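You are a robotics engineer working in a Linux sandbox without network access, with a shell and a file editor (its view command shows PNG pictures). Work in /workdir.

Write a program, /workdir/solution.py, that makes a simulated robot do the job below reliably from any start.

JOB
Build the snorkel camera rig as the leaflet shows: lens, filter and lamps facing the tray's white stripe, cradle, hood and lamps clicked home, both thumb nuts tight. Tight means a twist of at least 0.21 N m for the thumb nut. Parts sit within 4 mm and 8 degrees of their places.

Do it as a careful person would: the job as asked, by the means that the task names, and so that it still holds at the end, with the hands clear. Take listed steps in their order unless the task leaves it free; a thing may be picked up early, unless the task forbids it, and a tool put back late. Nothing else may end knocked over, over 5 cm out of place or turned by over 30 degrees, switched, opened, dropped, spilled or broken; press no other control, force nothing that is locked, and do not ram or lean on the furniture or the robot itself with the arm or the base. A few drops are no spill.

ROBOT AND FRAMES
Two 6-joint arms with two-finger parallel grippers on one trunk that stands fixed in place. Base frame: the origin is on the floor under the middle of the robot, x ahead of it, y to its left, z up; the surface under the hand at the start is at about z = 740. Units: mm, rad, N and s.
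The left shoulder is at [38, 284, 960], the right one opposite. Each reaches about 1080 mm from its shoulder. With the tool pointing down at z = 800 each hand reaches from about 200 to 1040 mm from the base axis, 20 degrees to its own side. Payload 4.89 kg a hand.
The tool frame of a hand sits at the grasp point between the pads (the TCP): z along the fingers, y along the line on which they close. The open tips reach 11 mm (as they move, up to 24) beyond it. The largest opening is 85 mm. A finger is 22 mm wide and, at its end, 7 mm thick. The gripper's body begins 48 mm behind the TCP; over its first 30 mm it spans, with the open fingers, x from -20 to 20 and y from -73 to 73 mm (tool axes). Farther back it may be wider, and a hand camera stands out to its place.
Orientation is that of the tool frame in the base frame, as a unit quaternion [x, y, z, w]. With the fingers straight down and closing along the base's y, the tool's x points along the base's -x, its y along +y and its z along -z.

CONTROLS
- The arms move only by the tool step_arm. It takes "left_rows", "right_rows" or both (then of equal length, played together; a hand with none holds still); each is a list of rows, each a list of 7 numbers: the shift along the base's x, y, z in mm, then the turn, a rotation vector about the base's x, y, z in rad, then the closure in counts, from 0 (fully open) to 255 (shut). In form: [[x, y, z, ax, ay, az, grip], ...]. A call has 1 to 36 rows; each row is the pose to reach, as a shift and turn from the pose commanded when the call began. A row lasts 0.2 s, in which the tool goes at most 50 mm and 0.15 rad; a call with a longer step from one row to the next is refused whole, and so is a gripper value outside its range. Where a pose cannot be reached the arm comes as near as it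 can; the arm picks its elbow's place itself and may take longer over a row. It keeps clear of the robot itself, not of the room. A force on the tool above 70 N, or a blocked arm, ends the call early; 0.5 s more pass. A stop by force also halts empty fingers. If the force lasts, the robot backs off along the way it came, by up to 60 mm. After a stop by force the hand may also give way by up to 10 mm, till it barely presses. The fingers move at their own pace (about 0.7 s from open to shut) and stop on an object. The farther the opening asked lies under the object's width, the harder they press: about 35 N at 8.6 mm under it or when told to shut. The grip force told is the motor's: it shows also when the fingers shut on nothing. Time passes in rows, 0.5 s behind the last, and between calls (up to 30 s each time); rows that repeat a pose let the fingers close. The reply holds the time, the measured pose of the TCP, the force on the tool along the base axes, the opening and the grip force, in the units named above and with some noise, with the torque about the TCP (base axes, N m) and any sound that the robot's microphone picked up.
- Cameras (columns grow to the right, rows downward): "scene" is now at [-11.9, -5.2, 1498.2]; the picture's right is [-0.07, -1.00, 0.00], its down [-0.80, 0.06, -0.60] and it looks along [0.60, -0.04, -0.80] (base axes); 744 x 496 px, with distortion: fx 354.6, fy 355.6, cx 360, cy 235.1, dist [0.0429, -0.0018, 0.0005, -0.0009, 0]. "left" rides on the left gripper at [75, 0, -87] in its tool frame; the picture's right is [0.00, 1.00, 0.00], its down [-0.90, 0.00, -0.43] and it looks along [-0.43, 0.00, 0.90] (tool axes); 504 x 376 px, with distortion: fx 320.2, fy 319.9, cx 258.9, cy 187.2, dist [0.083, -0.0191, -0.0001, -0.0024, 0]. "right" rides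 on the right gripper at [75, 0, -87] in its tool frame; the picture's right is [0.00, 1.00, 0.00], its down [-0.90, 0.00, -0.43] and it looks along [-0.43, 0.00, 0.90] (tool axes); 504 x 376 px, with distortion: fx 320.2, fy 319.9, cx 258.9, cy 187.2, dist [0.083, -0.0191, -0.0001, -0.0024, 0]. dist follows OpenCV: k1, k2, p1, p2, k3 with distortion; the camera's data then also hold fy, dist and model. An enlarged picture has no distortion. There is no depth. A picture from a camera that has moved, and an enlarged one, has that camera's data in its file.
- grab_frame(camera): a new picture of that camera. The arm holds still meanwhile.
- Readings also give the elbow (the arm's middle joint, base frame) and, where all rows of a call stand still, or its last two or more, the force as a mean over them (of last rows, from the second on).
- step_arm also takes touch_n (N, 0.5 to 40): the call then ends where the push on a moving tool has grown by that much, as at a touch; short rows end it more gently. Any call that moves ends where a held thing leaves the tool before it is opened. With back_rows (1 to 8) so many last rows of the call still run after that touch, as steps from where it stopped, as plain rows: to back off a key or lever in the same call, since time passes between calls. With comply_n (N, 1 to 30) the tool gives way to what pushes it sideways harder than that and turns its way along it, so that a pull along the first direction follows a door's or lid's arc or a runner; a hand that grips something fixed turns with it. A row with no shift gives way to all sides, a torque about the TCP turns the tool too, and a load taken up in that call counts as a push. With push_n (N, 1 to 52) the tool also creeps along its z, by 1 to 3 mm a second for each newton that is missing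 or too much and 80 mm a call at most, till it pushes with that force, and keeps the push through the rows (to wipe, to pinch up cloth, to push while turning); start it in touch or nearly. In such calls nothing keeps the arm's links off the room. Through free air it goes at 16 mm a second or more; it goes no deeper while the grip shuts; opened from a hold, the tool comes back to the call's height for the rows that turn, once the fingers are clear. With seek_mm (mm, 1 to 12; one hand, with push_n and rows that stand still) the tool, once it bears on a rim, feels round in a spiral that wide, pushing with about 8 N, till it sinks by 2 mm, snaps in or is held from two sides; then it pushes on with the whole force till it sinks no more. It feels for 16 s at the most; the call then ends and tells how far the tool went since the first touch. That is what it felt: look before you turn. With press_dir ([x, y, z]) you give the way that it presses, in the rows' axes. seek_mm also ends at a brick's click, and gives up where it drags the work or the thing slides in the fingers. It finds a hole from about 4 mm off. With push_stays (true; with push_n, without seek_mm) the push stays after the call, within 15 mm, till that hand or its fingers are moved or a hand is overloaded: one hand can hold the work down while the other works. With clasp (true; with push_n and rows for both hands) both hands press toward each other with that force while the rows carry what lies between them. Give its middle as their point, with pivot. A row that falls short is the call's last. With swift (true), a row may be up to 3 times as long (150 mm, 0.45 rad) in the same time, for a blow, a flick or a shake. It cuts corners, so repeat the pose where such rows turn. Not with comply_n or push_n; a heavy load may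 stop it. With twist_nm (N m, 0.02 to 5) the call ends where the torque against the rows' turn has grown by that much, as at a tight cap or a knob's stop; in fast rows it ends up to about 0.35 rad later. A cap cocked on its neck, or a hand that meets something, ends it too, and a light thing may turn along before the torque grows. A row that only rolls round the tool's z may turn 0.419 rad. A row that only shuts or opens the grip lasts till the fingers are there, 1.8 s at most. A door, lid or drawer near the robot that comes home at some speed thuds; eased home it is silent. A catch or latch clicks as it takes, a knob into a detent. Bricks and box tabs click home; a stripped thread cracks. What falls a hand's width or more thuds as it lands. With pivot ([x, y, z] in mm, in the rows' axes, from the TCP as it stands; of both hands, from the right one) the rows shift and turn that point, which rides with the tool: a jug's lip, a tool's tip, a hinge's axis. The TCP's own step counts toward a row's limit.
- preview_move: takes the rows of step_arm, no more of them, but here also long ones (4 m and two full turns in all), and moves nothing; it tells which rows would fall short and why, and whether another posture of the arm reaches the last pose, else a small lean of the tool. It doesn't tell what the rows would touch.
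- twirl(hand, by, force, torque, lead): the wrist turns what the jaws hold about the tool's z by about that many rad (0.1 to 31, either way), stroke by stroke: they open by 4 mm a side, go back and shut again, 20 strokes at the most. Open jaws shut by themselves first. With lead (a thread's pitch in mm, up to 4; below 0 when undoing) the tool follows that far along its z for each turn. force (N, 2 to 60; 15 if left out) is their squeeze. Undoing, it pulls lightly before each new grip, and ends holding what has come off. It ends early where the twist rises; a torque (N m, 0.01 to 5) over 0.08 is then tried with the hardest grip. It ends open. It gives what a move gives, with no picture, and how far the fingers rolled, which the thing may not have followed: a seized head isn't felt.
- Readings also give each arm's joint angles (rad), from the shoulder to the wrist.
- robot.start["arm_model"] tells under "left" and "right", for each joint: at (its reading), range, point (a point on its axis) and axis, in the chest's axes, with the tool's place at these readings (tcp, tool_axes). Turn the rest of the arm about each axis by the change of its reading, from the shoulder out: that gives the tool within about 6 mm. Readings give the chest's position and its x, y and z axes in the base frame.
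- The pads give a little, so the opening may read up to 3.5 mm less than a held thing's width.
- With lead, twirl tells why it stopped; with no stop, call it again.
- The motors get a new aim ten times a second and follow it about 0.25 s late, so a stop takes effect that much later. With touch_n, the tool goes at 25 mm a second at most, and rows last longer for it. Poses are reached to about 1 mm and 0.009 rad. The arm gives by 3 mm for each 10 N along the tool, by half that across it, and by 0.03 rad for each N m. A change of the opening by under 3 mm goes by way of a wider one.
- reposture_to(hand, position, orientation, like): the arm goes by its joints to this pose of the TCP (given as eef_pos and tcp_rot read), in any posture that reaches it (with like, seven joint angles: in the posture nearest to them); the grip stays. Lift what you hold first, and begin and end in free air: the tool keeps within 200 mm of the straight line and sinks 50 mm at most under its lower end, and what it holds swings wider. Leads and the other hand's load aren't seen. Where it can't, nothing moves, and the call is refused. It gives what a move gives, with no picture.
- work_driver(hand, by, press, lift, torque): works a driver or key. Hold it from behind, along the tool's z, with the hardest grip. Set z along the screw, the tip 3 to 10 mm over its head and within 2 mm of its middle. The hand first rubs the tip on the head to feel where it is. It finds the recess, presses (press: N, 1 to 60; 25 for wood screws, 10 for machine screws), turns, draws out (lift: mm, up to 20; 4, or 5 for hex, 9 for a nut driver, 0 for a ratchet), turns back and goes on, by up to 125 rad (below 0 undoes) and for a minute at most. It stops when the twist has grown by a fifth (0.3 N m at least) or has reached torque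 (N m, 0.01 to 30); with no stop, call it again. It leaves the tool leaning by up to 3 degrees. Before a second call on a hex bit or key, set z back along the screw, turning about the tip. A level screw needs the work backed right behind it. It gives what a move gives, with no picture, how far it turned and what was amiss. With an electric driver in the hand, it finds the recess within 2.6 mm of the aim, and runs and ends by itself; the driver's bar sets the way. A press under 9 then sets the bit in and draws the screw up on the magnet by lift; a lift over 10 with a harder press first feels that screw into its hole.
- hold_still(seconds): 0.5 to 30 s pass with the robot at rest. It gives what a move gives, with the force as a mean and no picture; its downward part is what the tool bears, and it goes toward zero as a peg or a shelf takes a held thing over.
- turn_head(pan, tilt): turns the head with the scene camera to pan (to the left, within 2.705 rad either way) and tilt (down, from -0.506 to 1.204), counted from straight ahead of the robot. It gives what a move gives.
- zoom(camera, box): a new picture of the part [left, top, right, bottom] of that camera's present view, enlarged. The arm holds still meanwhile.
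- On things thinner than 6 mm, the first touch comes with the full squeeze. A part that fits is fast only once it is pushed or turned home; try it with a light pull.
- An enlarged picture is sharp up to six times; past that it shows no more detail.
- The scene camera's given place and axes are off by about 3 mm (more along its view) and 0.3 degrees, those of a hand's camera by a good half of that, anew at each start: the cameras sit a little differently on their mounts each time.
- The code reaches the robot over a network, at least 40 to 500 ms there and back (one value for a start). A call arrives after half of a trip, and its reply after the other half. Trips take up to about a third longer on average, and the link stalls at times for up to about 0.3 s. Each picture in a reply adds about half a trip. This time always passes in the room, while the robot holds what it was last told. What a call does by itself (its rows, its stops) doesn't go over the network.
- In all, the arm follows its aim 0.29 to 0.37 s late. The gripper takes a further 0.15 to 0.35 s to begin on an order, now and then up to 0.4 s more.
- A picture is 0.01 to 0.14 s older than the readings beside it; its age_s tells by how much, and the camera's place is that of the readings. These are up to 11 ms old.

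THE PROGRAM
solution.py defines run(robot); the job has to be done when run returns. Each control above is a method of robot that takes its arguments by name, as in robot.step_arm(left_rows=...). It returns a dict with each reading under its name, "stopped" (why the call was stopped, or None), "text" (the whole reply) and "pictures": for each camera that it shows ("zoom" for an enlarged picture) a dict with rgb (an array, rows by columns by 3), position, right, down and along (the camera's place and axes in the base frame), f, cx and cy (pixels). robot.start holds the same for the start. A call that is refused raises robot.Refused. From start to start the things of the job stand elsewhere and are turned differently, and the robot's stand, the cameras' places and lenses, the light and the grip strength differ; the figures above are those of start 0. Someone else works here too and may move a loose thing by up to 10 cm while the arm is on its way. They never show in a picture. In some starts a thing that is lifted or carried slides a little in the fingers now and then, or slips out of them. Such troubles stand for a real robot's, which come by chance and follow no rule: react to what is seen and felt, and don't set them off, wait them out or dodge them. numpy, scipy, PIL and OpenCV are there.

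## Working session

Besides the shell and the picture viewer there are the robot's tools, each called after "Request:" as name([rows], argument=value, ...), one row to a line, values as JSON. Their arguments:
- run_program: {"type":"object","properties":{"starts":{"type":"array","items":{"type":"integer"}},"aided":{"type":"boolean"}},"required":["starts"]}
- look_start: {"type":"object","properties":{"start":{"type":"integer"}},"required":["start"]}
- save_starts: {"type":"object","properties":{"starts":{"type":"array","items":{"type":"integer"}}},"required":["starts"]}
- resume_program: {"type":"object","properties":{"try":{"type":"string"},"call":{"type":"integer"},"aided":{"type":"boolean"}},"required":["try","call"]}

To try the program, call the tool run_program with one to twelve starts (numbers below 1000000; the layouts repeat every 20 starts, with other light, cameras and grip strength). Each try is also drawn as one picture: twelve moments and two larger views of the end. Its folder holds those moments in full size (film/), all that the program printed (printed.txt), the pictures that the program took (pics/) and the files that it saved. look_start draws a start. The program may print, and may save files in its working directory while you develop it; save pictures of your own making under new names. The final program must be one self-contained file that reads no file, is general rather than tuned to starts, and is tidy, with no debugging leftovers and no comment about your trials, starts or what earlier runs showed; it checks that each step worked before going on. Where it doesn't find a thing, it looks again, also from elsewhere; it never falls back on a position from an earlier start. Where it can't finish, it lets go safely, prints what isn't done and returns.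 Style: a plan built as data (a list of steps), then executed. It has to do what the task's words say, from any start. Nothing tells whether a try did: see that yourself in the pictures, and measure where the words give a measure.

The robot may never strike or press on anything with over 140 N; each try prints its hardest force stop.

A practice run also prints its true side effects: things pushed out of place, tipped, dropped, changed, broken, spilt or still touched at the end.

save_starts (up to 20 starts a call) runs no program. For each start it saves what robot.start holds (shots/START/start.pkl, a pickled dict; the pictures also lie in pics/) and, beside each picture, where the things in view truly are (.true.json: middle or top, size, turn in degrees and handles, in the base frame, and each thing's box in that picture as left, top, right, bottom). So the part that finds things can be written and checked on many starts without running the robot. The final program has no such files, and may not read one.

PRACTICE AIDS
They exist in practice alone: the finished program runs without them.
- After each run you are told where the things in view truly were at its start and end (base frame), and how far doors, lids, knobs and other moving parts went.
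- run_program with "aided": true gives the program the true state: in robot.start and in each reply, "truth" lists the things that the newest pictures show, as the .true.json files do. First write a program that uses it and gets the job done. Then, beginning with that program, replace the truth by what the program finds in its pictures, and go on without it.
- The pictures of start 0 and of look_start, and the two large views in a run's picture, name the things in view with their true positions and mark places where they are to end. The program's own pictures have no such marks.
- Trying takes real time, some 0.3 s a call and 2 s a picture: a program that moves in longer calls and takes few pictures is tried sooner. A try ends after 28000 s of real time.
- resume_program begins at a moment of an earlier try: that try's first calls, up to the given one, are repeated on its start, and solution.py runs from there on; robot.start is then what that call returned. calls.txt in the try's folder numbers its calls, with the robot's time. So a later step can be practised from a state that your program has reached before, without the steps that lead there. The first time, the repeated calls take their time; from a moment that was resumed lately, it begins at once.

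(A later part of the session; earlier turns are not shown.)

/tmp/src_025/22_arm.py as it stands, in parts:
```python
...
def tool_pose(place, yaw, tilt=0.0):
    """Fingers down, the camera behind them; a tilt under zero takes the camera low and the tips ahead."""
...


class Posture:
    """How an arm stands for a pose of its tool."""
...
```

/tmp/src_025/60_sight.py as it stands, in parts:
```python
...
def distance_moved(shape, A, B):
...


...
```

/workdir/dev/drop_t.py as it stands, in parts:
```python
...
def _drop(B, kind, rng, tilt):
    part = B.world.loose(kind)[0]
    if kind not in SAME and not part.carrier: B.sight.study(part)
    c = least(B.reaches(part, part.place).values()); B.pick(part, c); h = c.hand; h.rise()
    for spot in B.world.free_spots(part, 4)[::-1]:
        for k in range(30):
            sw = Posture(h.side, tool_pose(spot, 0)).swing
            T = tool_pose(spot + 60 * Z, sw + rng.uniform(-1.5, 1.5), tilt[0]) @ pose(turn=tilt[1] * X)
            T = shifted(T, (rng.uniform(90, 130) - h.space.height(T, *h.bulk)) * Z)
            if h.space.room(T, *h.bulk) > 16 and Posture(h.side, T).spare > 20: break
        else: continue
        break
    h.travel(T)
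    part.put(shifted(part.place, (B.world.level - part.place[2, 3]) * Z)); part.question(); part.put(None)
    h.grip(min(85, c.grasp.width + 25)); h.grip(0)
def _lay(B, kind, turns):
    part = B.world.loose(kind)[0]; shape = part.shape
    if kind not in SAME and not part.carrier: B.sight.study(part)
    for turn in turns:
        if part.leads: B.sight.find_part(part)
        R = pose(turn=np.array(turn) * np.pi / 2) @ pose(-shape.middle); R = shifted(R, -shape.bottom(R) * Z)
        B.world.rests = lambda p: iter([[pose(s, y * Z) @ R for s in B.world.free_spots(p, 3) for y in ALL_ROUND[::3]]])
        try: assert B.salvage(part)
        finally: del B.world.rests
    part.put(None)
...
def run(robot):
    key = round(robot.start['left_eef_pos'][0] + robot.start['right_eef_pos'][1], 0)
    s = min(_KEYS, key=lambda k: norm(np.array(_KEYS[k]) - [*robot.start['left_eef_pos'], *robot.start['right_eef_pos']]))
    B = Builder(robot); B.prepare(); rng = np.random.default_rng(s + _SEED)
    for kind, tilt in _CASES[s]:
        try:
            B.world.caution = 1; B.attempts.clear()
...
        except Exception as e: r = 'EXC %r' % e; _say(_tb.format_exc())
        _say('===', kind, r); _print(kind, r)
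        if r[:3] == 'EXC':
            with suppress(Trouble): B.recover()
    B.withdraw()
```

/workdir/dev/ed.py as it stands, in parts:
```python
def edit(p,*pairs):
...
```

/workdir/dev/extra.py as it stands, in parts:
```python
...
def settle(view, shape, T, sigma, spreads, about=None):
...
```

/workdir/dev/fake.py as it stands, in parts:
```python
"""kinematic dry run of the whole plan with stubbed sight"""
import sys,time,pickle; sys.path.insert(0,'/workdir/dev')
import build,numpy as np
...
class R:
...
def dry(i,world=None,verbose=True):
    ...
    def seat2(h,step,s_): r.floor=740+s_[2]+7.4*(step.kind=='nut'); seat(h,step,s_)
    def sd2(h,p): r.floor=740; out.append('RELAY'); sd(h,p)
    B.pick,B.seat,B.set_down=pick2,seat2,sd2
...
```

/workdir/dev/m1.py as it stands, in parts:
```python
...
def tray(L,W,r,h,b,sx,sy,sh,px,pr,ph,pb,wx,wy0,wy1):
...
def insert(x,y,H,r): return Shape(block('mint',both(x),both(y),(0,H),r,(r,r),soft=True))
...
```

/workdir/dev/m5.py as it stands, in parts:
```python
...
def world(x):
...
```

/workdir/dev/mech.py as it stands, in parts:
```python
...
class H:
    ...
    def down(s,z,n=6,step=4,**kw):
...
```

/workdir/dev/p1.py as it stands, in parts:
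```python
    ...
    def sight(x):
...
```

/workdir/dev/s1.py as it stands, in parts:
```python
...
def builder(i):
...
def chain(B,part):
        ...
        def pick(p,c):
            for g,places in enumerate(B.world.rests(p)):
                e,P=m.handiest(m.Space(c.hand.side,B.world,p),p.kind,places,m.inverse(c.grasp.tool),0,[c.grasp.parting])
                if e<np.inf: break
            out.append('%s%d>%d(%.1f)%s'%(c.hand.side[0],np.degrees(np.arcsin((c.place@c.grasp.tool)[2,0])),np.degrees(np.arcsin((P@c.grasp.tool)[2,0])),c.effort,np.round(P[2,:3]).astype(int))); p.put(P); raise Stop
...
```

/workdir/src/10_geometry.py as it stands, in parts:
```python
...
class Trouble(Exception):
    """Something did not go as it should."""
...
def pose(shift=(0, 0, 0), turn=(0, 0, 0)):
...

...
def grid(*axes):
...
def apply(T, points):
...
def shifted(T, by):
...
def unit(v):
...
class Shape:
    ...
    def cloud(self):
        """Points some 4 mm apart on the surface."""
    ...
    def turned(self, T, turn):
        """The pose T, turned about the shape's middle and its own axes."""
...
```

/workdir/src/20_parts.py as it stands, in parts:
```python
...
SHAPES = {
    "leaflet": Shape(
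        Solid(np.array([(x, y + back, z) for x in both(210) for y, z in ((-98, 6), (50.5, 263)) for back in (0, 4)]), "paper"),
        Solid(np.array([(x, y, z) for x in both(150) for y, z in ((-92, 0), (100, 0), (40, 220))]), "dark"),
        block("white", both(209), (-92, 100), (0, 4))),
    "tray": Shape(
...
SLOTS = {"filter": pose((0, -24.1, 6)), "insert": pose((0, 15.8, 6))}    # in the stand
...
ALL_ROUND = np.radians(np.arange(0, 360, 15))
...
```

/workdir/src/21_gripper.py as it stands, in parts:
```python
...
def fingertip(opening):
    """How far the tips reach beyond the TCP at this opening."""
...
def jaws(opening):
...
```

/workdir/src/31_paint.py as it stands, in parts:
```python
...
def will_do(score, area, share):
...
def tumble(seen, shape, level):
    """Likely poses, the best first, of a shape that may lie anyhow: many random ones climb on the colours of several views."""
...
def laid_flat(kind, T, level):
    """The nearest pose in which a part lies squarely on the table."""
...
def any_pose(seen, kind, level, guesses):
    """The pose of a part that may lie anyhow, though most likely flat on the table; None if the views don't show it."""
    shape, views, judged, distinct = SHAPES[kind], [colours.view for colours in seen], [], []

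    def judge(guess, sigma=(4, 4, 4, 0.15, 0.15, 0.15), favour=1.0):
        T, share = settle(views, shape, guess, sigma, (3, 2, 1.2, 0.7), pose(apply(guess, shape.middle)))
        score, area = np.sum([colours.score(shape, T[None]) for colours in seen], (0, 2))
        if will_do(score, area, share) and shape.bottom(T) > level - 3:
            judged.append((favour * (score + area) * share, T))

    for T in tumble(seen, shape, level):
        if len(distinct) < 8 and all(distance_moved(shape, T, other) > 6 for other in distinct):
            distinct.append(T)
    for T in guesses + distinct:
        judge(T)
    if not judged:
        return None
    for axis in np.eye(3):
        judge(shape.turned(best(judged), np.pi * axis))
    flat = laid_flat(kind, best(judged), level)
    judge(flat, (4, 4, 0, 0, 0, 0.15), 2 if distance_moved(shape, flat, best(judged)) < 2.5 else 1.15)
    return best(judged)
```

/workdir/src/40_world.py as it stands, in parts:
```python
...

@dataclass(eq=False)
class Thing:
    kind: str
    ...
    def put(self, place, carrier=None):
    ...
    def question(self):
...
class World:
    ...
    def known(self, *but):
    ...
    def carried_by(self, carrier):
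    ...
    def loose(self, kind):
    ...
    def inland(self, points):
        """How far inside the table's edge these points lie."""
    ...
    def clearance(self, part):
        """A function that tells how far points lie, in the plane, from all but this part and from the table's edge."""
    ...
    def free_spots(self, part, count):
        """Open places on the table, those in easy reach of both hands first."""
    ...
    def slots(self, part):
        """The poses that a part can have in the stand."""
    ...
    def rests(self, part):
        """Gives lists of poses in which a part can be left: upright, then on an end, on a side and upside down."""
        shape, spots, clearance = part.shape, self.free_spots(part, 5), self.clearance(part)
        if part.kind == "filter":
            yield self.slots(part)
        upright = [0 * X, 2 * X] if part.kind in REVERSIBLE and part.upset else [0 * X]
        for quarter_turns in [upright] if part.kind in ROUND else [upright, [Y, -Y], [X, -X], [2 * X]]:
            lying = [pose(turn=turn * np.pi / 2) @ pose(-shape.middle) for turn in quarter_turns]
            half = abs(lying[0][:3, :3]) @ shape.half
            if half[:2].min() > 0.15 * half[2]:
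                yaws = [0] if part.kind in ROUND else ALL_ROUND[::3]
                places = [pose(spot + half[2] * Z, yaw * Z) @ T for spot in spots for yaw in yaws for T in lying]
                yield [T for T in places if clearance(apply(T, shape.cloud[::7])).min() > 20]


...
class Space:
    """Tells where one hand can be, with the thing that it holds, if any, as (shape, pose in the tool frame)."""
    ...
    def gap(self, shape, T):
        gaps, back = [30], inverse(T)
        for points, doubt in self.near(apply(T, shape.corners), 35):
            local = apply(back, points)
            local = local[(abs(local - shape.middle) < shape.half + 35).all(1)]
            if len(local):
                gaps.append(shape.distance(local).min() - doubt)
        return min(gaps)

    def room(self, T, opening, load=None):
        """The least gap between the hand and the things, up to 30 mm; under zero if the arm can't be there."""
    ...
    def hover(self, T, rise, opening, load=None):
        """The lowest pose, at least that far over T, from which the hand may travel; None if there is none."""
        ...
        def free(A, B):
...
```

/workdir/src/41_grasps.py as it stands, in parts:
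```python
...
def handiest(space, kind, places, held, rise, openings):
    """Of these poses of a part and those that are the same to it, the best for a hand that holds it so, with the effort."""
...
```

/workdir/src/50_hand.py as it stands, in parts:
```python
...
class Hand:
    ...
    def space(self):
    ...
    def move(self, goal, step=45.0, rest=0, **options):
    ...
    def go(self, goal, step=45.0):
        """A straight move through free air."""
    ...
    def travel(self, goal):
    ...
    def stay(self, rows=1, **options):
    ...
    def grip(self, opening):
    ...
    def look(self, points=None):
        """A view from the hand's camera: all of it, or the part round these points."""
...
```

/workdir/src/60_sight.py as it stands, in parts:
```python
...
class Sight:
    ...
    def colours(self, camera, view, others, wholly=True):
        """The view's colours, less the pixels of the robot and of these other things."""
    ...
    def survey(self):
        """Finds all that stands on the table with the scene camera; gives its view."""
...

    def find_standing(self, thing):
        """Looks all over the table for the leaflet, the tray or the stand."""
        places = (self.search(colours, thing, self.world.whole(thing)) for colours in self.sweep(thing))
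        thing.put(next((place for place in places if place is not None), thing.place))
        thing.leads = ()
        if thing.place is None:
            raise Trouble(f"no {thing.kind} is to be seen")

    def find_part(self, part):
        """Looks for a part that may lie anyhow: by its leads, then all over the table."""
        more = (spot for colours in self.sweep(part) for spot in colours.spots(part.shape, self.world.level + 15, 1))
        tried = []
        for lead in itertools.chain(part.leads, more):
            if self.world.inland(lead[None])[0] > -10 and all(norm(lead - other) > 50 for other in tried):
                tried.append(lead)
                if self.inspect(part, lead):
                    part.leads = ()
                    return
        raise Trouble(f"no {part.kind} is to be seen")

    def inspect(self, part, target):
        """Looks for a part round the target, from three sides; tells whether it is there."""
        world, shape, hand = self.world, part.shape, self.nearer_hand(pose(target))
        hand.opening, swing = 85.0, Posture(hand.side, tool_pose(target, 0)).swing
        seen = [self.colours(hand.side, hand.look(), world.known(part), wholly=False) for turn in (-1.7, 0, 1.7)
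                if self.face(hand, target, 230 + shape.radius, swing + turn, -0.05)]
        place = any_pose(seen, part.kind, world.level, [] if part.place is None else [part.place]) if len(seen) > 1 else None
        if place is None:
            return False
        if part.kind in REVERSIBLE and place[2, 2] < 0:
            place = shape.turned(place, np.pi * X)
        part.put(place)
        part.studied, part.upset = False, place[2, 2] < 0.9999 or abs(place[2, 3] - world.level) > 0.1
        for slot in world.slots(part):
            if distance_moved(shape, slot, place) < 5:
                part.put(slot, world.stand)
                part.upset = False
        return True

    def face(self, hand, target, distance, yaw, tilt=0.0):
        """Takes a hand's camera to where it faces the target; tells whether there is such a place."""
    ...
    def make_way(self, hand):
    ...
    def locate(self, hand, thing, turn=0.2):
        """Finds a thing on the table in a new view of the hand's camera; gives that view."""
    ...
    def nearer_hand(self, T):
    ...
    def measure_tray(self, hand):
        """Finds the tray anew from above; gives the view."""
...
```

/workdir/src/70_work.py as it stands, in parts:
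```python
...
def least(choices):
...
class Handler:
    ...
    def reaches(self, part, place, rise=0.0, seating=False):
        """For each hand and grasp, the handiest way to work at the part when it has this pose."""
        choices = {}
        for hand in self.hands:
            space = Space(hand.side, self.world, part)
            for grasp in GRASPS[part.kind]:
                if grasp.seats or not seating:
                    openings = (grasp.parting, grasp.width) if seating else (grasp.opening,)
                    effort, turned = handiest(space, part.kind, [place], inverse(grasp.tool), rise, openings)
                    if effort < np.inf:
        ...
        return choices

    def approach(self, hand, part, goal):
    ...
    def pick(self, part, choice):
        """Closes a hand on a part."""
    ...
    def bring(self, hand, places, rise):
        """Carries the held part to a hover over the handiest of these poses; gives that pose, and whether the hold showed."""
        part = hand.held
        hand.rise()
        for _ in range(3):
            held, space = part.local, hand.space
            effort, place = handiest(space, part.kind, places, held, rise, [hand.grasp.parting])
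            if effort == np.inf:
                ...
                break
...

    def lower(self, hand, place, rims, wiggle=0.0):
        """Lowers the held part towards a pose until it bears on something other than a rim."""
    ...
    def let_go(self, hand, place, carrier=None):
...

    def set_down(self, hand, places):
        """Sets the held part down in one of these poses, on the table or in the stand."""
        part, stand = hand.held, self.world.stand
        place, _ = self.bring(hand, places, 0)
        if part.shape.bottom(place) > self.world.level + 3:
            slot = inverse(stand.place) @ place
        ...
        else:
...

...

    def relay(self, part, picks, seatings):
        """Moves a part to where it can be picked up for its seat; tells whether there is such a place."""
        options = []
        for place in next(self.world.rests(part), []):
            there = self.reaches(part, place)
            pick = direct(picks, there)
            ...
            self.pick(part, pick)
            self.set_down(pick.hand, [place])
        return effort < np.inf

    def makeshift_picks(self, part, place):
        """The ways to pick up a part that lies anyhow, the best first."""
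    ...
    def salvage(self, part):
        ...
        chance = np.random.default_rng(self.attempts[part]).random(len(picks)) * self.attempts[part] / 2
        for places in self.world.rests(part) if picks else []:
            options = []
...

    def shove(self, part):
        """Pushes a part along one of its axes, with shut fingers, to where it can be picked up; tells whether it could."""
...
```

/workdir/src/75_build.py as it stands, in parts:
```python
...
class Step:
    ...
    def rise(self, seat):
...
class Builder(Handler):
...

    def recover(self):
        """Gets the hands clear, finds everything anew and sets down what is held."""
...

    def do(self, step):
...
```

View /workdir/pics/a.png

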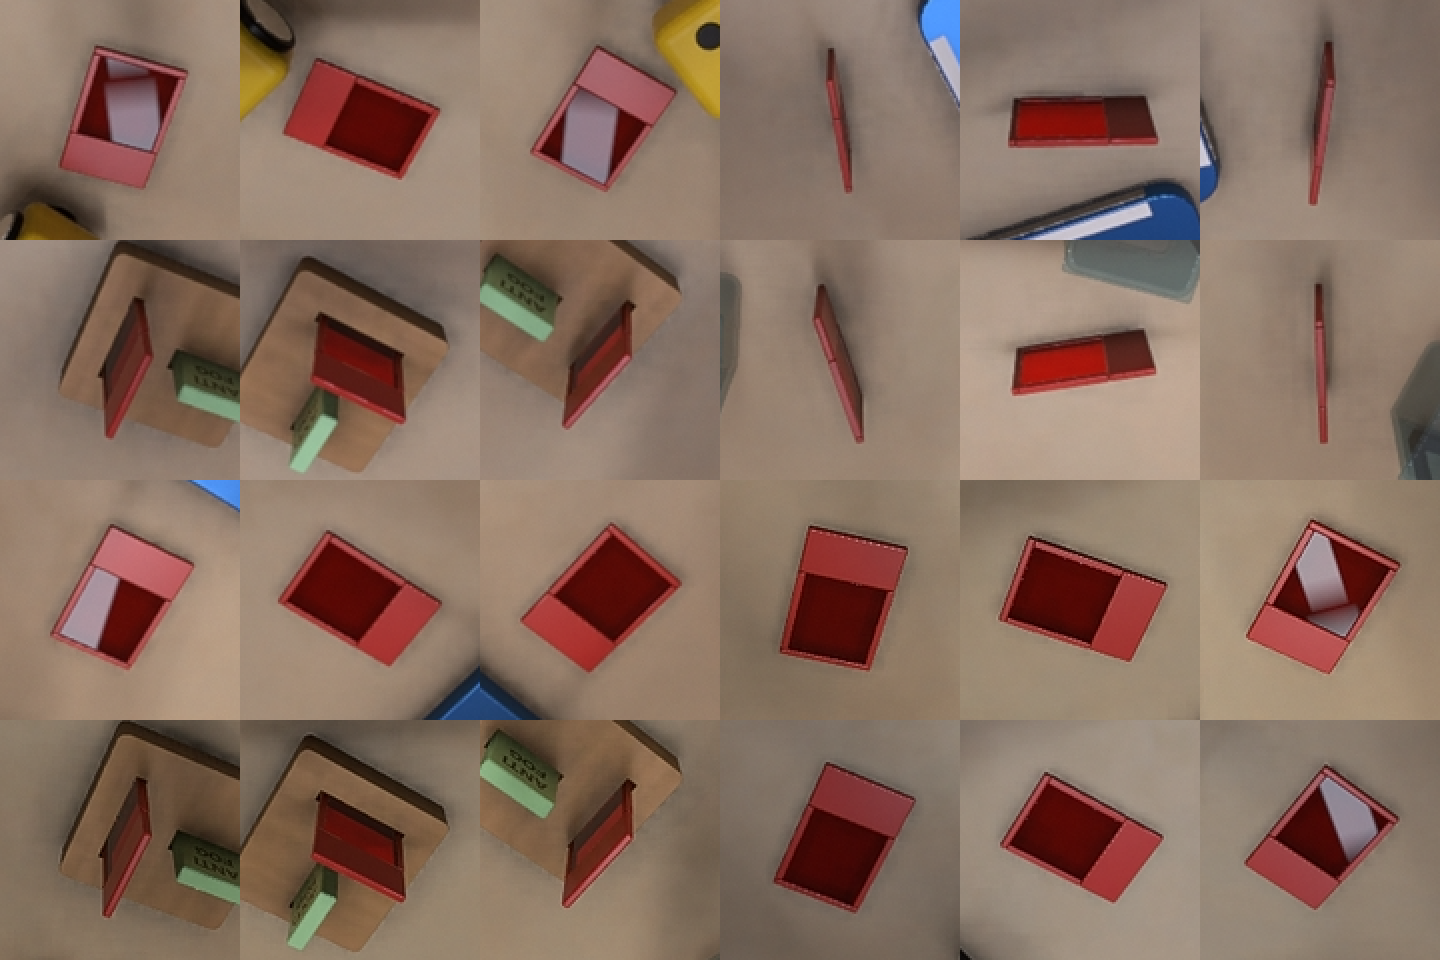

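```bash
cd /workdir && export OMP_NUM_THREADS=1 OPENBLAS_NUM_THREADS=1 && cat > /tmp/e7.py <<'EOF'
import sys; sys.path.insert(0,'/workdir/dev')
from ed import edit
edit('/workdir/src/31_paint.py',
 (("    shape, views, judged, distinct =",None),'''    shape, views, distinct = SHAPES[kind], [colours.view for colours in seen], []

    def judge(guess, sigma=(4, 4, 4, 0.15, 0.15, 0.15)):
        """The settled guess: how well it fits, the pose, and how large it looks."""
        T, share = settle(views, shape, guess, sigma, (3, 2, 1.2, 0.7), pose(apply(guess, shape.middle)))
        score, area = np.sum([colours.score(shape, T[None]) for colours in seen], (0, 2))
        fits = will_do(score, area, share) and shape.bottom(T) > level - 3
        return (1 + score / area) * share if fits else 0, T, area

    for T in tumble(seen, shape, level):
        if len(distinct) < 8 and all(distance_moved(shape, T, other) > 6 for other in distinct):
            distinct.append(T)
    found = max(map(judge, guesses + distinct), key=lambda entry: entry[0] * entry[2], default=(0,))
    if not found[0]:
        return None
    merit, T, _ = max([found] + [judge(shape.turned(found[1], np.pi * axis)) for axis in np.eye(3)], key=lambda entry: entry[0])
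    flat_merit, flat, _ = judge(laid_flat(kind, T, level), (4, 4, 0, 0, 0, 0.15))
    return flat if flat_merit > 0.87 * merit or distance_moved(shape, flat, T) < 2.5 else T
'''))
edit('/workdir/src/60_sight.py',
 ("if distance_moved(shape, slot, place) < 5:","if distance_moved(shape, slot, place) < 9:"),
 (("        for hand in self.hands:\n            for x, y in ((450","    def find_standing"),'''        targets = grid(np.arange(340, 1100, 230.0), np.arange(-690, 700, 230.0), [self.world.level])
        targets = targets[self.world.inland(targets) > -80]
        for target in sorted(targets, key=lambda target: (target[1] > 0, target[0], abs(target[1]))):
            hand = self.nearer_hand(pose(target))
            if self.face(hand, target, 460, Posture(hand.side, tool_pose(target, 0)).swing, -0.1):
                yield self.colours(hand.side, hand.look(), self.world.known(thing, *self.world.carried_by(thing)))

'''),
 ("if self.world.inland(lead[None])[0] > -10 and all(","if self.world.inland(lead[None])[0] > -100 and all("))
edit('/workdir/src/70_work.py',
 (("        place, _ = self.bring(hand, places, 0)\n","    def relay("),'''        if part.kind in SLOTS and distance_moved(part.shape, places[0], stand.place @ SLOTS[part.kind]) < 50 and False:
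            pass
'''),
 (("    def set_down(self","    def relay("),'''    def set_down(self, hand, places, carrier=None):
        """Sets the held part down in one of these poses, on the table or in the stand."""
        place, _ = self.bring(hand, places, 0)
        self.lower(hand, place, [carrier.shape.high[2]] if carrier else [])
        self.let_go(hand, place, carrier)
        hand.rise(30)

    def put_away(self, hand):
        """Sets the held part down as near to upright as its hold allows."""
        part, stand = hand.held, self.world.stand
        hand.rise()
        if part.kind == "filter" and self.sight.face(hand, stand.place[:3, 3], 220, Posture(hand.side, hand.place).swing):
            with suppress(Trouble):
                self.sight.locate(hand, stand)
        lowest = shifted(part.place, -hand.space.height(hand.place, *hand.bulk) * Z)
        as_it_is = [shifted(lowest, (spot - apply(lowest, part.shape.middle)) * (1, 1, 0)) for spot in self.world.free_spots(part, 9)]
        for places, carrier in [*self.world.rests(part), (as_it_is, None)]:
            if handiest(hand.space, part.kind, places, part.local, 0, [hand.grasp.parting])[0] < np.inf:
                self.set_down(hand, places, carrier)
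                part.question()
                return
        raise Trouble(f"there is no place for the {part.kind}")

'''),
 ("""        options = []
        for place in next(self.world.rests(part), []):
""","""        options, (places, carrier) = [], next(self.world.rests(part))
        for place in places:
"""),
 ("self.set_down(pick.hand, [place])","self.set_down(pick.hand, [place], carrier)"),
 ("for places in self.world.rests(part) if picks else []:","for places, _ in self.world.rests(part):"),
 (("    def shove(self",None),'''    def pushers(self, part, way):
        """Poses of shut fingers just behind a part that is to be pushed this way, low enough not to tip it."""
        shape, place, fingers = part.shape, part.place, jaws(0)
        middle, bottom, top = apply(place, shape.middle), shape.bottom(place), shape.top(place)
        behind = ((middle - apply(place, shape.corners)) @ way).max()
        heights = [height for height in (2.5, 17, 21) if height < min(top - bottom - 4, behind + 3)]
        for height, turn, tilt in itertools.product(heights, ALL_ROUND[::6], (0, 0.35, -0.35, 0.65)):
            T = tool_pose((0, 0, 0), np.arctan2(way[1], way[0]) + turn, tilt)
            T = shifted(T, middle - apply(T, fingertip(0) * Z))
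            T = shifted(T, (bottom + height - fingers.bottom(T)) * Z)
            points = apply(T, fingers.points)
            ahead = (points - middle) @ way
            if ahead[points[:, 2] < top + 3].max() < ahead[points[:, 2] < bottom + behind + 12].max(initial=-np.inf) + 1:
                yield shifted(T, -(ahead[points[:, 2] < top + 3].max() + behind + RUN_UP) * way)

    def shove(self, part):
        """Pushes a part along one of its axes to where it can be picked up; tells whether it could."""
        shape, place, options = part.shape, part.place, []
        spaces = {hand: Space(hand.side, self.world, part) for hand in self.hands}
        gap = partial(spaces[self.hands[0]].gap, shape)
        for axis in np.vstack([place[:3, :3].T, -place[:3, :3].T]):
            way = unit(axis * (1, 1, 0))
            starts = [(spaces[hand].effort(T, 0, [0], None) + 3 * (1 + T[2, 2]), hand, T)
                      for T in (self.pushers(part, way) if abs(axis[2]) < 0.5 else []) for hand in self.hands]
            for distance in range(20, 201, 20):
                there = shifted(place, distance * way)
                starts = [(effort, hand, T) for effort, hand, T in starts
                          if effort < np.inf and spaces[hand].room(shifted(T, (distance + RUN_UP) * way), 0) > 0.3]
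                if not starts or gap(there) < min(gap(place), 3) - 1.5 or self.world.inland(apply(there, shape.corners)).min() < 10:
                    break
                there_effort = least(self.makeshift_picks(part, there)).effort + distance / 150
                options += [(effort + there_effort, hand, T, distance, way) for effort, hand, T in starts]
                if there_effort < 2.5:
                    break
        effort, hand, start, distance, way = min(options, key=lambda option: option[0], default=[np.inf] * 5)
        if effort < np.inf:
            part.question()
            self.sight.make_way(hand)
            hand.grip(0)
            hand.travel(hand.space.hover(start, 0, 0))
            self.approach(hand, part, start)
            hand.move(shifted(start, (distance + RUN_UP) * way), 5, touch_n=12)
            part.put(shifted(place, max((hand.place - start)[:3, 3] @ way - RUN_UP, 0) * way))
            part.question()
            hand.go(shifted(hand.place, -RUN_UP * way))
            hand.rise()
        return effort < np.inf
'''),
 ("@dataclass\nclass Choice:","RUN_UP = 8.0    # how far behind a part the fingers come down to push it\n\n\n@dataclass\nclass Choice:"))
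edit('/workdir/src/40_world.py',
 ("Gives lists of poses in which a part can be left: upright, then on an end, on a side and upside down.","Gives lists of poses in which a part can be left, with their carrier: upright first, then on an end or a side."),
 ("yield self.slots(part)","yield self.slots(part), self.stand"),
 ("shape.cloud[::7])).min() > 20]","shape.cloud[::7])).min() > 20], None"))
edit('/workdir/src/75_build.py',
 (("    def recover(self):","    def do("),'''    def free(self, hand):
        if hand.held:
            self.put_away(hand)
        hand.rise()

    def recover(self):
        """Gets the hands empty and clear, and finds everything anew."""
        for hand in self.hands:
            self.free(hand)
        self.sight.survey()
        self.sight.measure_tray(self.sight.nearer_hand(self.world.tray.place))

'''),
 ("""                hand.rise()
                if hand.held:
                    self.put_away(hand)
            with suppress""","""                self.free(hand)
            with suppress"""))
edit('/workdir/dev/s1.py',("for g,places in enumerate","for g,(places,_) in enumerate"))
edit('/workdir/dev/r9.py',("for g,places in enumerate","for g,(places,_) in enumerate"))
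edit('/workdir/dev/drop_t.py',("iter([[pose(s, y * Z) @ R for s in B.world.free_spots(p, 3) for y in ALL_ROUND[::3]]])","iter([([pose(s, y * Z) @ R for s in B.world.free_spots(p, 3) for y in ALL_ROUND[::3]], None)])"),
 ("h.grip(min(85, c.grasp.width + 25)); h.grip(0)","h.grip(85); h.stay(5); h.grip(0)"),
 ("        if r[:3] == 'EXC':","        if r[:2] != 'ok':"))
edit('/workdir/dev/fake.py',("def sd2(h,p): r.floor=740; out.append('RELAY'); sd(h,p)","def sd2(h,p,c): r.floor=740; out.append('RELAY'); sd(h,p,c)"))
EOF
python /tmp/e7.py; sed -n '/def let_go/,/def relay/p' src/70_work.py | head -20; python dev/r9.py filter 027_start0 027_start5 027_start6; cat > dev/s2.py <<'EOF'
"""shove plans for a part beside the tray, with the rig built up to that step"""
import sys,time; sys.path.insert(0,'dev')
import s1,numpy as np
m=s1.m; rng=np.random.default_rng(1)
for i in eval(sys.argv[1]):
  for kind in sys.argv[2].split(','):
    B=s1.builder(i); W=B.world; tray=W.tray; tray.doubt=0
    for st in m.PLAN:
        if st.kind==kind: break
        for seat,p in zip(st.seats,W.loose(st.kind)): p.put(tray.place@m.pose(seat),tray); p.doubt=0
    part=W.loose(kind)[0]
    for k in range(50):
        T=tray.place@m.pose((rng.uniform(-40,40),rng.choice([-1,1])*(42+rng.uniform(0,4)+part.shape.half[1]),0))@m.pose(-part.shape.middle*m.Y)
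        if W.clearance(part)(m.apply(T,part.shape.cloud)).min()>0.5: break
    else: continue
    part.put(T); W.caution=0; t0=time.time(); o=[]
    def mw(h): 
        f=sys._getframe(1).f_locals; o.append('%s %.1f d%d way %s tool up %s x.way %.1f'%(h.side,f['effort'],f['distance'],np.round(tray.place[:3,:3].T@f['way']),np.round(f['start'][2,:3],1),f['start'][:3,0]@f['way'])); raise s1.Stop
    B.sight.make_way=mw
    n=len(B.reaches(part,T)),len(B.makeshift_picks(part,T))
    try: o.append(B.shove(part))
    except s1.Stop: pass
    print(i,kind,'picks',n,o,'%.0fs'%(time.time()-t0),flush=True)
EOF
python dev/s2.py "range(8)" bar,cradle
```

```text
    def let_go(self, hand, place, carrier=None):
        part = hand.held
        part.put(place, carrier)
        part.doubt, part.upset = 0 if carrier else Thing.doubt, not carrier and place[2, 2] < 0.99
        hand.grip(hand.grasp.parting)

    def set_down(self, hand, places, carrier=None):
        """Sets the held part down in one of these poses, on the table or in the stand."""
        place, _ = self.bring(hand, places, 0)
        self.lower(hand, place, [carrier.shape.high[2]] if carrier else [])
        self.let_go(hand, place, carrier)
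        hand.rise(30)

    def put_away(self, hand):
        """Sets the held part down as near to upright as its hold allows."""
        part, stand = hand.held, self.world.stand
        hand.rise()
        if part.kind == "filter" and self.sight.face(hand, stand.place[:3, 3], 220, Posture(hand.side, hand.place).swing):
            with suppress(Trouble):
                self.sight.locate(hand, stand)
027_start0 144 filter True [475.3 122.4 759.9] [-1.  0. -0.] UPSET [([476.0, 123.0, 759.0], -66.0, 90)] 5s
027_start0 170 filter True [623.2 399.2 775.6] [0. 0. 1.] home [([625.0, 399.0, 775.0], 72.0, 3)] 5s
027_start5 252 filter True [ 472.6 -103.6  742.6] [ 0. -1. -0.] UPSET [([473.0, -103.0, 742.0], 169.0, 90)] 5s
027_start5 277 filter True [410.1 118.7 742.6] [ 0. -1. -0.] UPSET [([410.0, 119.0, 742.0], 135.0, 90)] 5s
027_start5 303 filter True [707.6 287.9 776.2] [0. 0. 1.] home [([709.0, 288.0, 775.0], 59.0, 1)] 5s
027_start6 187 filter True [431.8 101.3 741.9] [ 0. -1. -0.] UPSET [] 5s
027_start6 214 filter True [712.1 374.4 775.5] [0. 0. 1.] home [] 5s
027_start6 238 filter True [710.3 373.4 775.5] [0. 0. 1.] home [] 5s
0 bar picks (0, 0) ['right 3.3 d160 way [-1.  0.  0.] tool up [ 0.3  0.  -0.9] x.way 0.0'] 28s
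0 cradle picks (0, 0) ['right 3.1 d200 way [-1.  0.  0.] tool up [ 0.3  0.  -0.9] x.way 0.0'] 16s
1 bar picks (0, 0) ['left 4.1 d180 way [ 1. -0.  0.] tool up [ 0.3  0.  -0.9] x.way 0.0'] 25s
1 cradle picks (1, 0) ['left 2.2 d180 way [-1.  0.  0.] tool up [ 0.  0. -1.] x.way -0.0'] 13s
2 bar picks (0, 0) ['right 3.1 d180 way [-1. -0.  0.] tool up [ 0.3  0.  -0.9] x.way 0.0'] 31s
2 cradle picks (4, 0) ['left 3.2 d200 way [1. 0. 0.] tool up [ 0.3  0.  -0.9] x.way -0.0'] 19s
3 bar picks (0, 0) ['left 3.2 d160 way [-1.  0.  0.] tool up [-0.3  0.  -0.9] x.way 0.0'] 21s
3 cradle picks (0, 0) ['right 2.5 d140 way [-1.  0.  0.] tool up [ 0.  0. -1.] x.way 0.0'] 11s
4 bar picks (0, 0) ['left 3.2 d140 way [1. 0. 0.] tool up [-0.3  0.  -0.9] x.way 0.0'] 30s
4 cradle picks (0, 0) [False] 3s
5 bar picks (0, 0) ['right 2.8 d140 way [-1. -0.  0.] tool up [-0.3  0.  -0.9] x.way -0.0'] 30s
5 cradle picks (0, 0) ['left 2.6 d20 way [ 0. -1.  0.] tool up [ 0.  0. -1.] x.way -0.0'] 12s
6 bar picks (0, 0) ['right 2.6 d200 way [-1. -0.  0.] tool up [-0.3  0.  -0.9] x.way 0.0'] 38s
6 cradle picks (0, 0) ['left 3.1 d20 way [-0. -1.  0.] tool up [ 0.  0. -1.] x.way 1.0'] 11s
7 bar picks (0, 0) ['left 2.9 d160 way [ 1. -0.  0.] tool up [-0.3  0.  -0.9] x.way 0.0'] 31s
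7 cradle picks (2, 0) ['left 2.7 d140 way [-1.  0.  0.] tool up [ 0.  0. -1.] x.way -0.0'] 14s
```

```bash
cd /workdir && ls && wc -l src/*.py
```

```text
dev
pics
runs
shots
solution.py
src
start0
   249 src/10_geometry.py
    66 src/20_parts.py
    38 src/21_gripper.py
    32 src/22_arm.py
   194 src/30_fit.py
   196 src/31_paint.py
   215 src/40_world.py
    90 src/41_grasps.py
   155 src/50_hand.py
   287 src/60_sight.py
   254 src/70_work.py
   187 src/75_build.py
    35 src/80_plan.py
  1998 total
```

```bash
cd /workdir && cat dev/build.py dev/extra.py dev/drop_t.py dev/mkdrop.py dev/sm.sh; ls runs | tail -30
```

```text
import glob,sys
def source(upto='99'):
    return '\n\n'.join(open(f).read().strip('\n')+'\n' for f in sorted(glob.glob('/workdir/src/*.py')) if f.split('/')[-1][:2]<=upto)
def load(upto='99'):
    import types
    m=types.ModuleType('sol'); sys.modules['sol']=m
    open('/tmp/sol_%s.py'%upto,'w').write(source(upto))
    exec(compile(source(upto),'/tmp/sol_%s.py'%upto,'exec'),m.__dict__); return m
if __name__=='__main__':
    s=source()
    if len(sys.argv)>1: s+='\n\n'+open(sys.argv[1]).read()
    open('/workdir/solution.py','w').write(s); print(s.count('\n'),'lines')
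import resource as _res, sys as _sys, pickle as _pickle, time as _time, traceback as _tb
_log = open('log.txt', 'w'); _B = []; _n = [0]; _print = print
def _say(*a): _print(*a, file=_log, flush=True)
def print(*a): _say('###', *a, *([_tb.format_exc()] if str(a[0]).startswith('stopped') else [])); _print(*a) if not str(a[0]).startswith('done') else None
def _r(v, n=1): return np.round(np.asarray(v, float), n).tolist()
_call = Link.call
def _call2(self, control, **k):
    r = _call(self, control, **k); _n[0] += 1
    if control in ('step_arm', 'twirl', 'hold_still'):
        s = k.get('hand') or ('left' if 'left_rows' in k else 'right'); h = [x for x in _B[0].hands if x.side == s][0]
        o = {a: b for a, b in k.items() if not a.endswith('rows') and a not in ('press_dir', 'hand')}
        ex = {a: b for a, b in r.items() if a in ('heard', 'fingers rolled', 'strokes') or 'first touch' in a}
        t = _B[0].world.tray.place; part = ''
        known = ('clock', 'left', 'right', 'chest', 'head ', 'heard', 'stopped', 'the left tool went', 'the right tool went'); odd = [l for l in r['text'].split('\n') if l and not l.startswith(known)]
        if odd: _say('   ??', odd)
        if h.held and t is not None: part = '%s@%s' % (h.held.kind, _r((inverse(t) @ h.held.place)[:3, 3], 2))
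        _say('  %d %.0fs %s n%d' % (_n[0], r['clock'], s[0], len(k.get(s + '_rows', []))), _r(r[s + '_eef_pos']), 'F', _r(r[s + '_ft_force'], 0), 'w', r[s + '_gripper_width'], part, o or '', 'TOUCH' if 'as much as was asked' in (r['stopped'] or '') else (r['stopped'] or '')[:200], ex or '')
    return r
Link.call = _call2
_look = Hand.look; _why = ['']
def _look2(self, points=None):
    v = _look(self, points); W = self.world
    st = [(t.kind, t.place, getattr(t.carrier, 'kind', getattr(t.carrier, 'side', None))) for t in W.things]
    _pickle.dump(dict(why=_why[0], side=self.side, rgb=v.rgb.astype(np.uint8), f=v.f, centre=v.centre, told=v.told, mount=self.mount, offset=self.offset, tool=self.place, width=self.width, things=st, level=W.level, outline=W.outline, truth=self.link.readings.get('truth')), open('v%04d.pkl' % _n[0], 'wb'))
    _say('  %d look %s bias' % (_n[0], _why[0]), _r(self.biases[-1])); return v
Hand.look = _look2
_settle = settle; _quiet = [0]
def settle(view, shape, T, sigma, spreads, about=None):
    P, f = _settle(view, shape, T, sigma, spreads, about)
    if not _quiet[0]:
        A = T if about is None else about
        _say('     settle', [k for k, s in SHAPES.items() if s is shape], 'd', _r(A[:3, :3].T @ (P - T)[:3, 3], 2), _r(A[:3, :3].T @ turn_between(T, P), 3), 'share %.2f' % f, 's', sigma[0])
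    return P, f
def _true(kind):
    return [(_r(t['centre'], 0), t.get('yaw'), t.get('tilt')) for t in (_B[0].link.readings.get('truth') or []) if kind in str(t.get('name', ''))]
def _wrap(cls, name, quiet=0):
    f = getattr(cls, name)
    def g(self, *a, **k):
        d = [getattr(x, 'kind', getattr(x, 'side', '')) for x in a if isinstance(x, (Thing, Hand, Step))]
        _why[0] = name; _quiet[0] += quiet
        if cls is not Colours: _say('>', name, *d, '[%dMB cpu %.0f]' % (_res.getrusage(0).ru_maxrss/1024, _time.process_time()), *['%s tilt %.0f effort %.1f w %.1f' % (x.hand.side, np.degrees(np.arcsin((x.place @ x.grasp.tool)[2, 0])), x.effort, x.grasp.width) for x in a if isinstance(x, Choice)])
        try: r = f(self, *a, **k)
        finally: _quiet[0] -= quiet
        if name == 'survey': _say('   ', [(t.kind, None if t.place is None else _r([*t.place[:3, 3], np.degrees(heading(t.place))], 0)) for t in self.world.things])
        if name == 'calibrate': _say('   ', [_r(h.offset, 2) + _r(h.mount[:3, 3], 2) + _r(turn_between(np.eye(4), h.mount), 4) for h in self.hands], _r(self.world.tray.place[:3, 3], 2))
        if name == 'inspect': _say('    round', _r(a[1], 0), r, *([] if not r else [_r(apply(a[0].place, a[0].shape.middle)), 'up', _r(a[0].place[2, :3], 2), 'x', _r(a[0].place[:3, 0], 2), 'UPSET' if a[0].upset else 'home']), _true(a[0].kind))
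        if name in ('salvage', 'shove', 'resume', 'relay'): _say('    ', name, r)
        if name == 'locate': _say('    at', _r([*a[1].place[:3, 3], np.degrees(heading(a[1].place))]))
        return r
    setattr(cls, name, g)
for _m in 'survey find_standing find_part locate study calibrate measure_tray aim is_seated measure_hold confirm'.split(): _wrap(Sight, _m)
_wrap(Sight, 'inspect', 1)
for _m in 'pick relay set_down seat recover withdraw salvage shove resume put_away'.split(): _wrap(Builder, _m)
_wrap(Colours, 'judge', 1)
_init = Builder.__init__
def _init2(self, robot): _init(self, robot); _B.append(self)
Builder.__init__ = _init2
_run = run
def run(robot):
    t = _time.time()
    try: _run(robot)
    except BaseException: _say(_tb.format_exc()); raise
    finally: _say('real %.0f s' % (_time.time() - t))
# experiment: drop parts on purpose, then see whether they are put right
def _drop(B, kind, rng, tilt):
    part = B.world.loose(kind)[0]
    if kind not in SAME and not part.carrier: B.sight.study(part)
    c = least(B.reaches(part, part.place).values()); B.pick(part, c); h = c.hand; h.rise()
    for spot in B.world.free_spots(part, 4)[::-1]:
        for k in range(30):
            sw = Posture(h.side, tool_pose(spot, 0)).swing
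            T = tool_pose(spot + 60 * Z, sw + rng.uniform(-1.5, 1.5), tilt[0]) @ pose(turn=tilt[1] * X)
            T = shifted(T, (rng.uniform(90, 130) - h.space.height(T, *h.bulk)) * Z)
            if h.space.room(T, *h.bulk) > 16 and Posture(h.side, T).spare > 20: break
        else: continue
        break
    h.travel(T)
    part.put(shifted(part.place, (B.world.level - part.place[2, 3]) * Z)); part.question(); part.put(None)
    h.grip(85); h.stay(5); h.grip(0)
def _lay(B, kind, turns):
    part = B.world.loose(kind)[0]; shape = part.shape
    if kind not in SAME and not part.carrier: B.sight.study(part)
    for turn in turns:
        if part.leads: B.sight.find_part(part)
        R = pose(turn=np.array(turn) * np.pi / 2) @ pose(-shape.middle); R = shifted(R, -shape.bottom(R) * Z)
        B.world.rests = lambda p: iter([([pose(s, y * Z) @ R for s in B.world.free_spots(p, 3) for y in ALL_ROUND[::3]], None)])
        try: assert B.salvage(part)
        finally: del B.world.rests
    part.put(None)
def _beside(B, kind, gap):
    part = B.world.loose(kind)[0]; tray = B.world.tray.place
    if kind not in SAME and not part.carrier: B.sight.study(part)
    places = [tray @ pose((0, s * (41 + gap + part.shape.half[1]), 0), t * Z) @ pose(-part.shape.middle * Y) for s in (1, -1) for t in (0, np.pi)]
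    places = [shifted(T, 17 * Z) for T in places if B.world.clearance(part)(apply(T, part.shape.cloud)).min() > gap - 2]
    picks = B.reaches(part, part.place)
    c, T = min([(direct(picks, B.reaches(part, T)), T) for T in places], key=lambda o: o[0].effort)
    B.pick(part, c); h = c.hand; T, _ = B.bring(h, [T], 0); h.go(T @ inverse(part.local)); B.let_go(h, shifted(T, -17 * Z)); h.rise(); part.question(); part.put(None)
def _right(B, kind):
    troubles = 1
    for n in range(9):
        try:
            if troubles: B.recover()
            troubles = 0
            parts = [p for p in B.world.loose(kind) if p.leads or p.place is None or p.upset]
            for p in parts:
                if p.leads or p.place is None: B.sight.find_part(p)
            parts = [p for p in B.world.loose(kind) if p.upset or not B.reaches(p, p.place)]
            if not parts: return 'ok after %d' % n
            if not B.work_free(parts[0]):
                B.world.caution -= 1
                if B.world.caution < -1: return 'NO WAY'
        except Trouble as e:
            _say('### trouble', e); troubles = 1
            if 'to be seen' in str(e): return 'LOST'
    return 'TOO MANY'
def run(robot):
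    key = round(robot.start['left_eef_pos'][0] + robot.start['right_eef_pos'][1], 0)
    s = min(_KEYS, key=lambda k: norm(np.array(_KEYS[k]) - [*robot.start['left_eef_pos'], *robot.start['right_eef_pos']]))
    B = Builder(robot); B.prepare(); rng = np.random.default_rng(s + _SEED)
    for kind, tilt in _CASES[s]:
        try:
            B.world.caution = 1; B.attempts.clear()
            _say('=== drop', kind, tilt); (_lay(B, kind, tilt) if isinstance(tilt, list) else _drop(B, kind, rng, tilt) if isinstance(tilt, tuple) else _beside(B, kind, tilt)); r = _right(B, kind)
        except Exception as e: r = 'EXC %r' % e; _say(_tb.format_exc())
        _say('===', kind, r); _print(kind, r)
        if r[:2] != 'ok':
            with suppress(Trouble): B.recover()
    B.withdraw()
import sys,pickle; sys.path.insert(0,'/workdir/dev'); import build
K={}
for s in range(20):
    d=pickle.load(open(f'/workdir/shots/{s}/start.pkl','rb')); K[s]=[*d['left_eef_pos'],*d['right_eef_pos']]
t=sys.argv[3] if len(sys.argv)>3 else 'drop_t'
open('/workdir/solution.py','w').write(build.source()+'\n\n'+open('/workdir/dev/extra.py').read()+'\n_KEYS=%r\n_CASES=%s\n_SEED=%s\n'%(K,sys.argv[1],sys.argv[2])+open('/workdir/dev/%s.py'%t).read())
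#!/bin/bash
# summary of drop experiments
for r in "$@"; do echo "--- $r"; grep -E "^(===|###|    round|> (pick|shove|resume)|     (salvage|shove|resume)|Trace|real)" /workdir/runs/$r/log.txt | sed -E 's/ \[[0-9]+MB cpu ([0-9]+)\]/ c\1/; s/\.0([],)])/\1/g; s/-0([],])/0\1/g; s/, /,/g' | cut -c1-200; done
023_start0
023_start3
024_start1
024_start16
024_start2
024_start4
024_start5
024_start6
024_start7
024_start8
025_start10
025_start11
025_start12
025_start13
025_start14
025_start15
025_start17
025_start18
025_start19
025_start4
025_start8
025_start9
026_start0
026_start3
026_start4
026_start5
027_start0
027_start3
027_start5
027_start6
```

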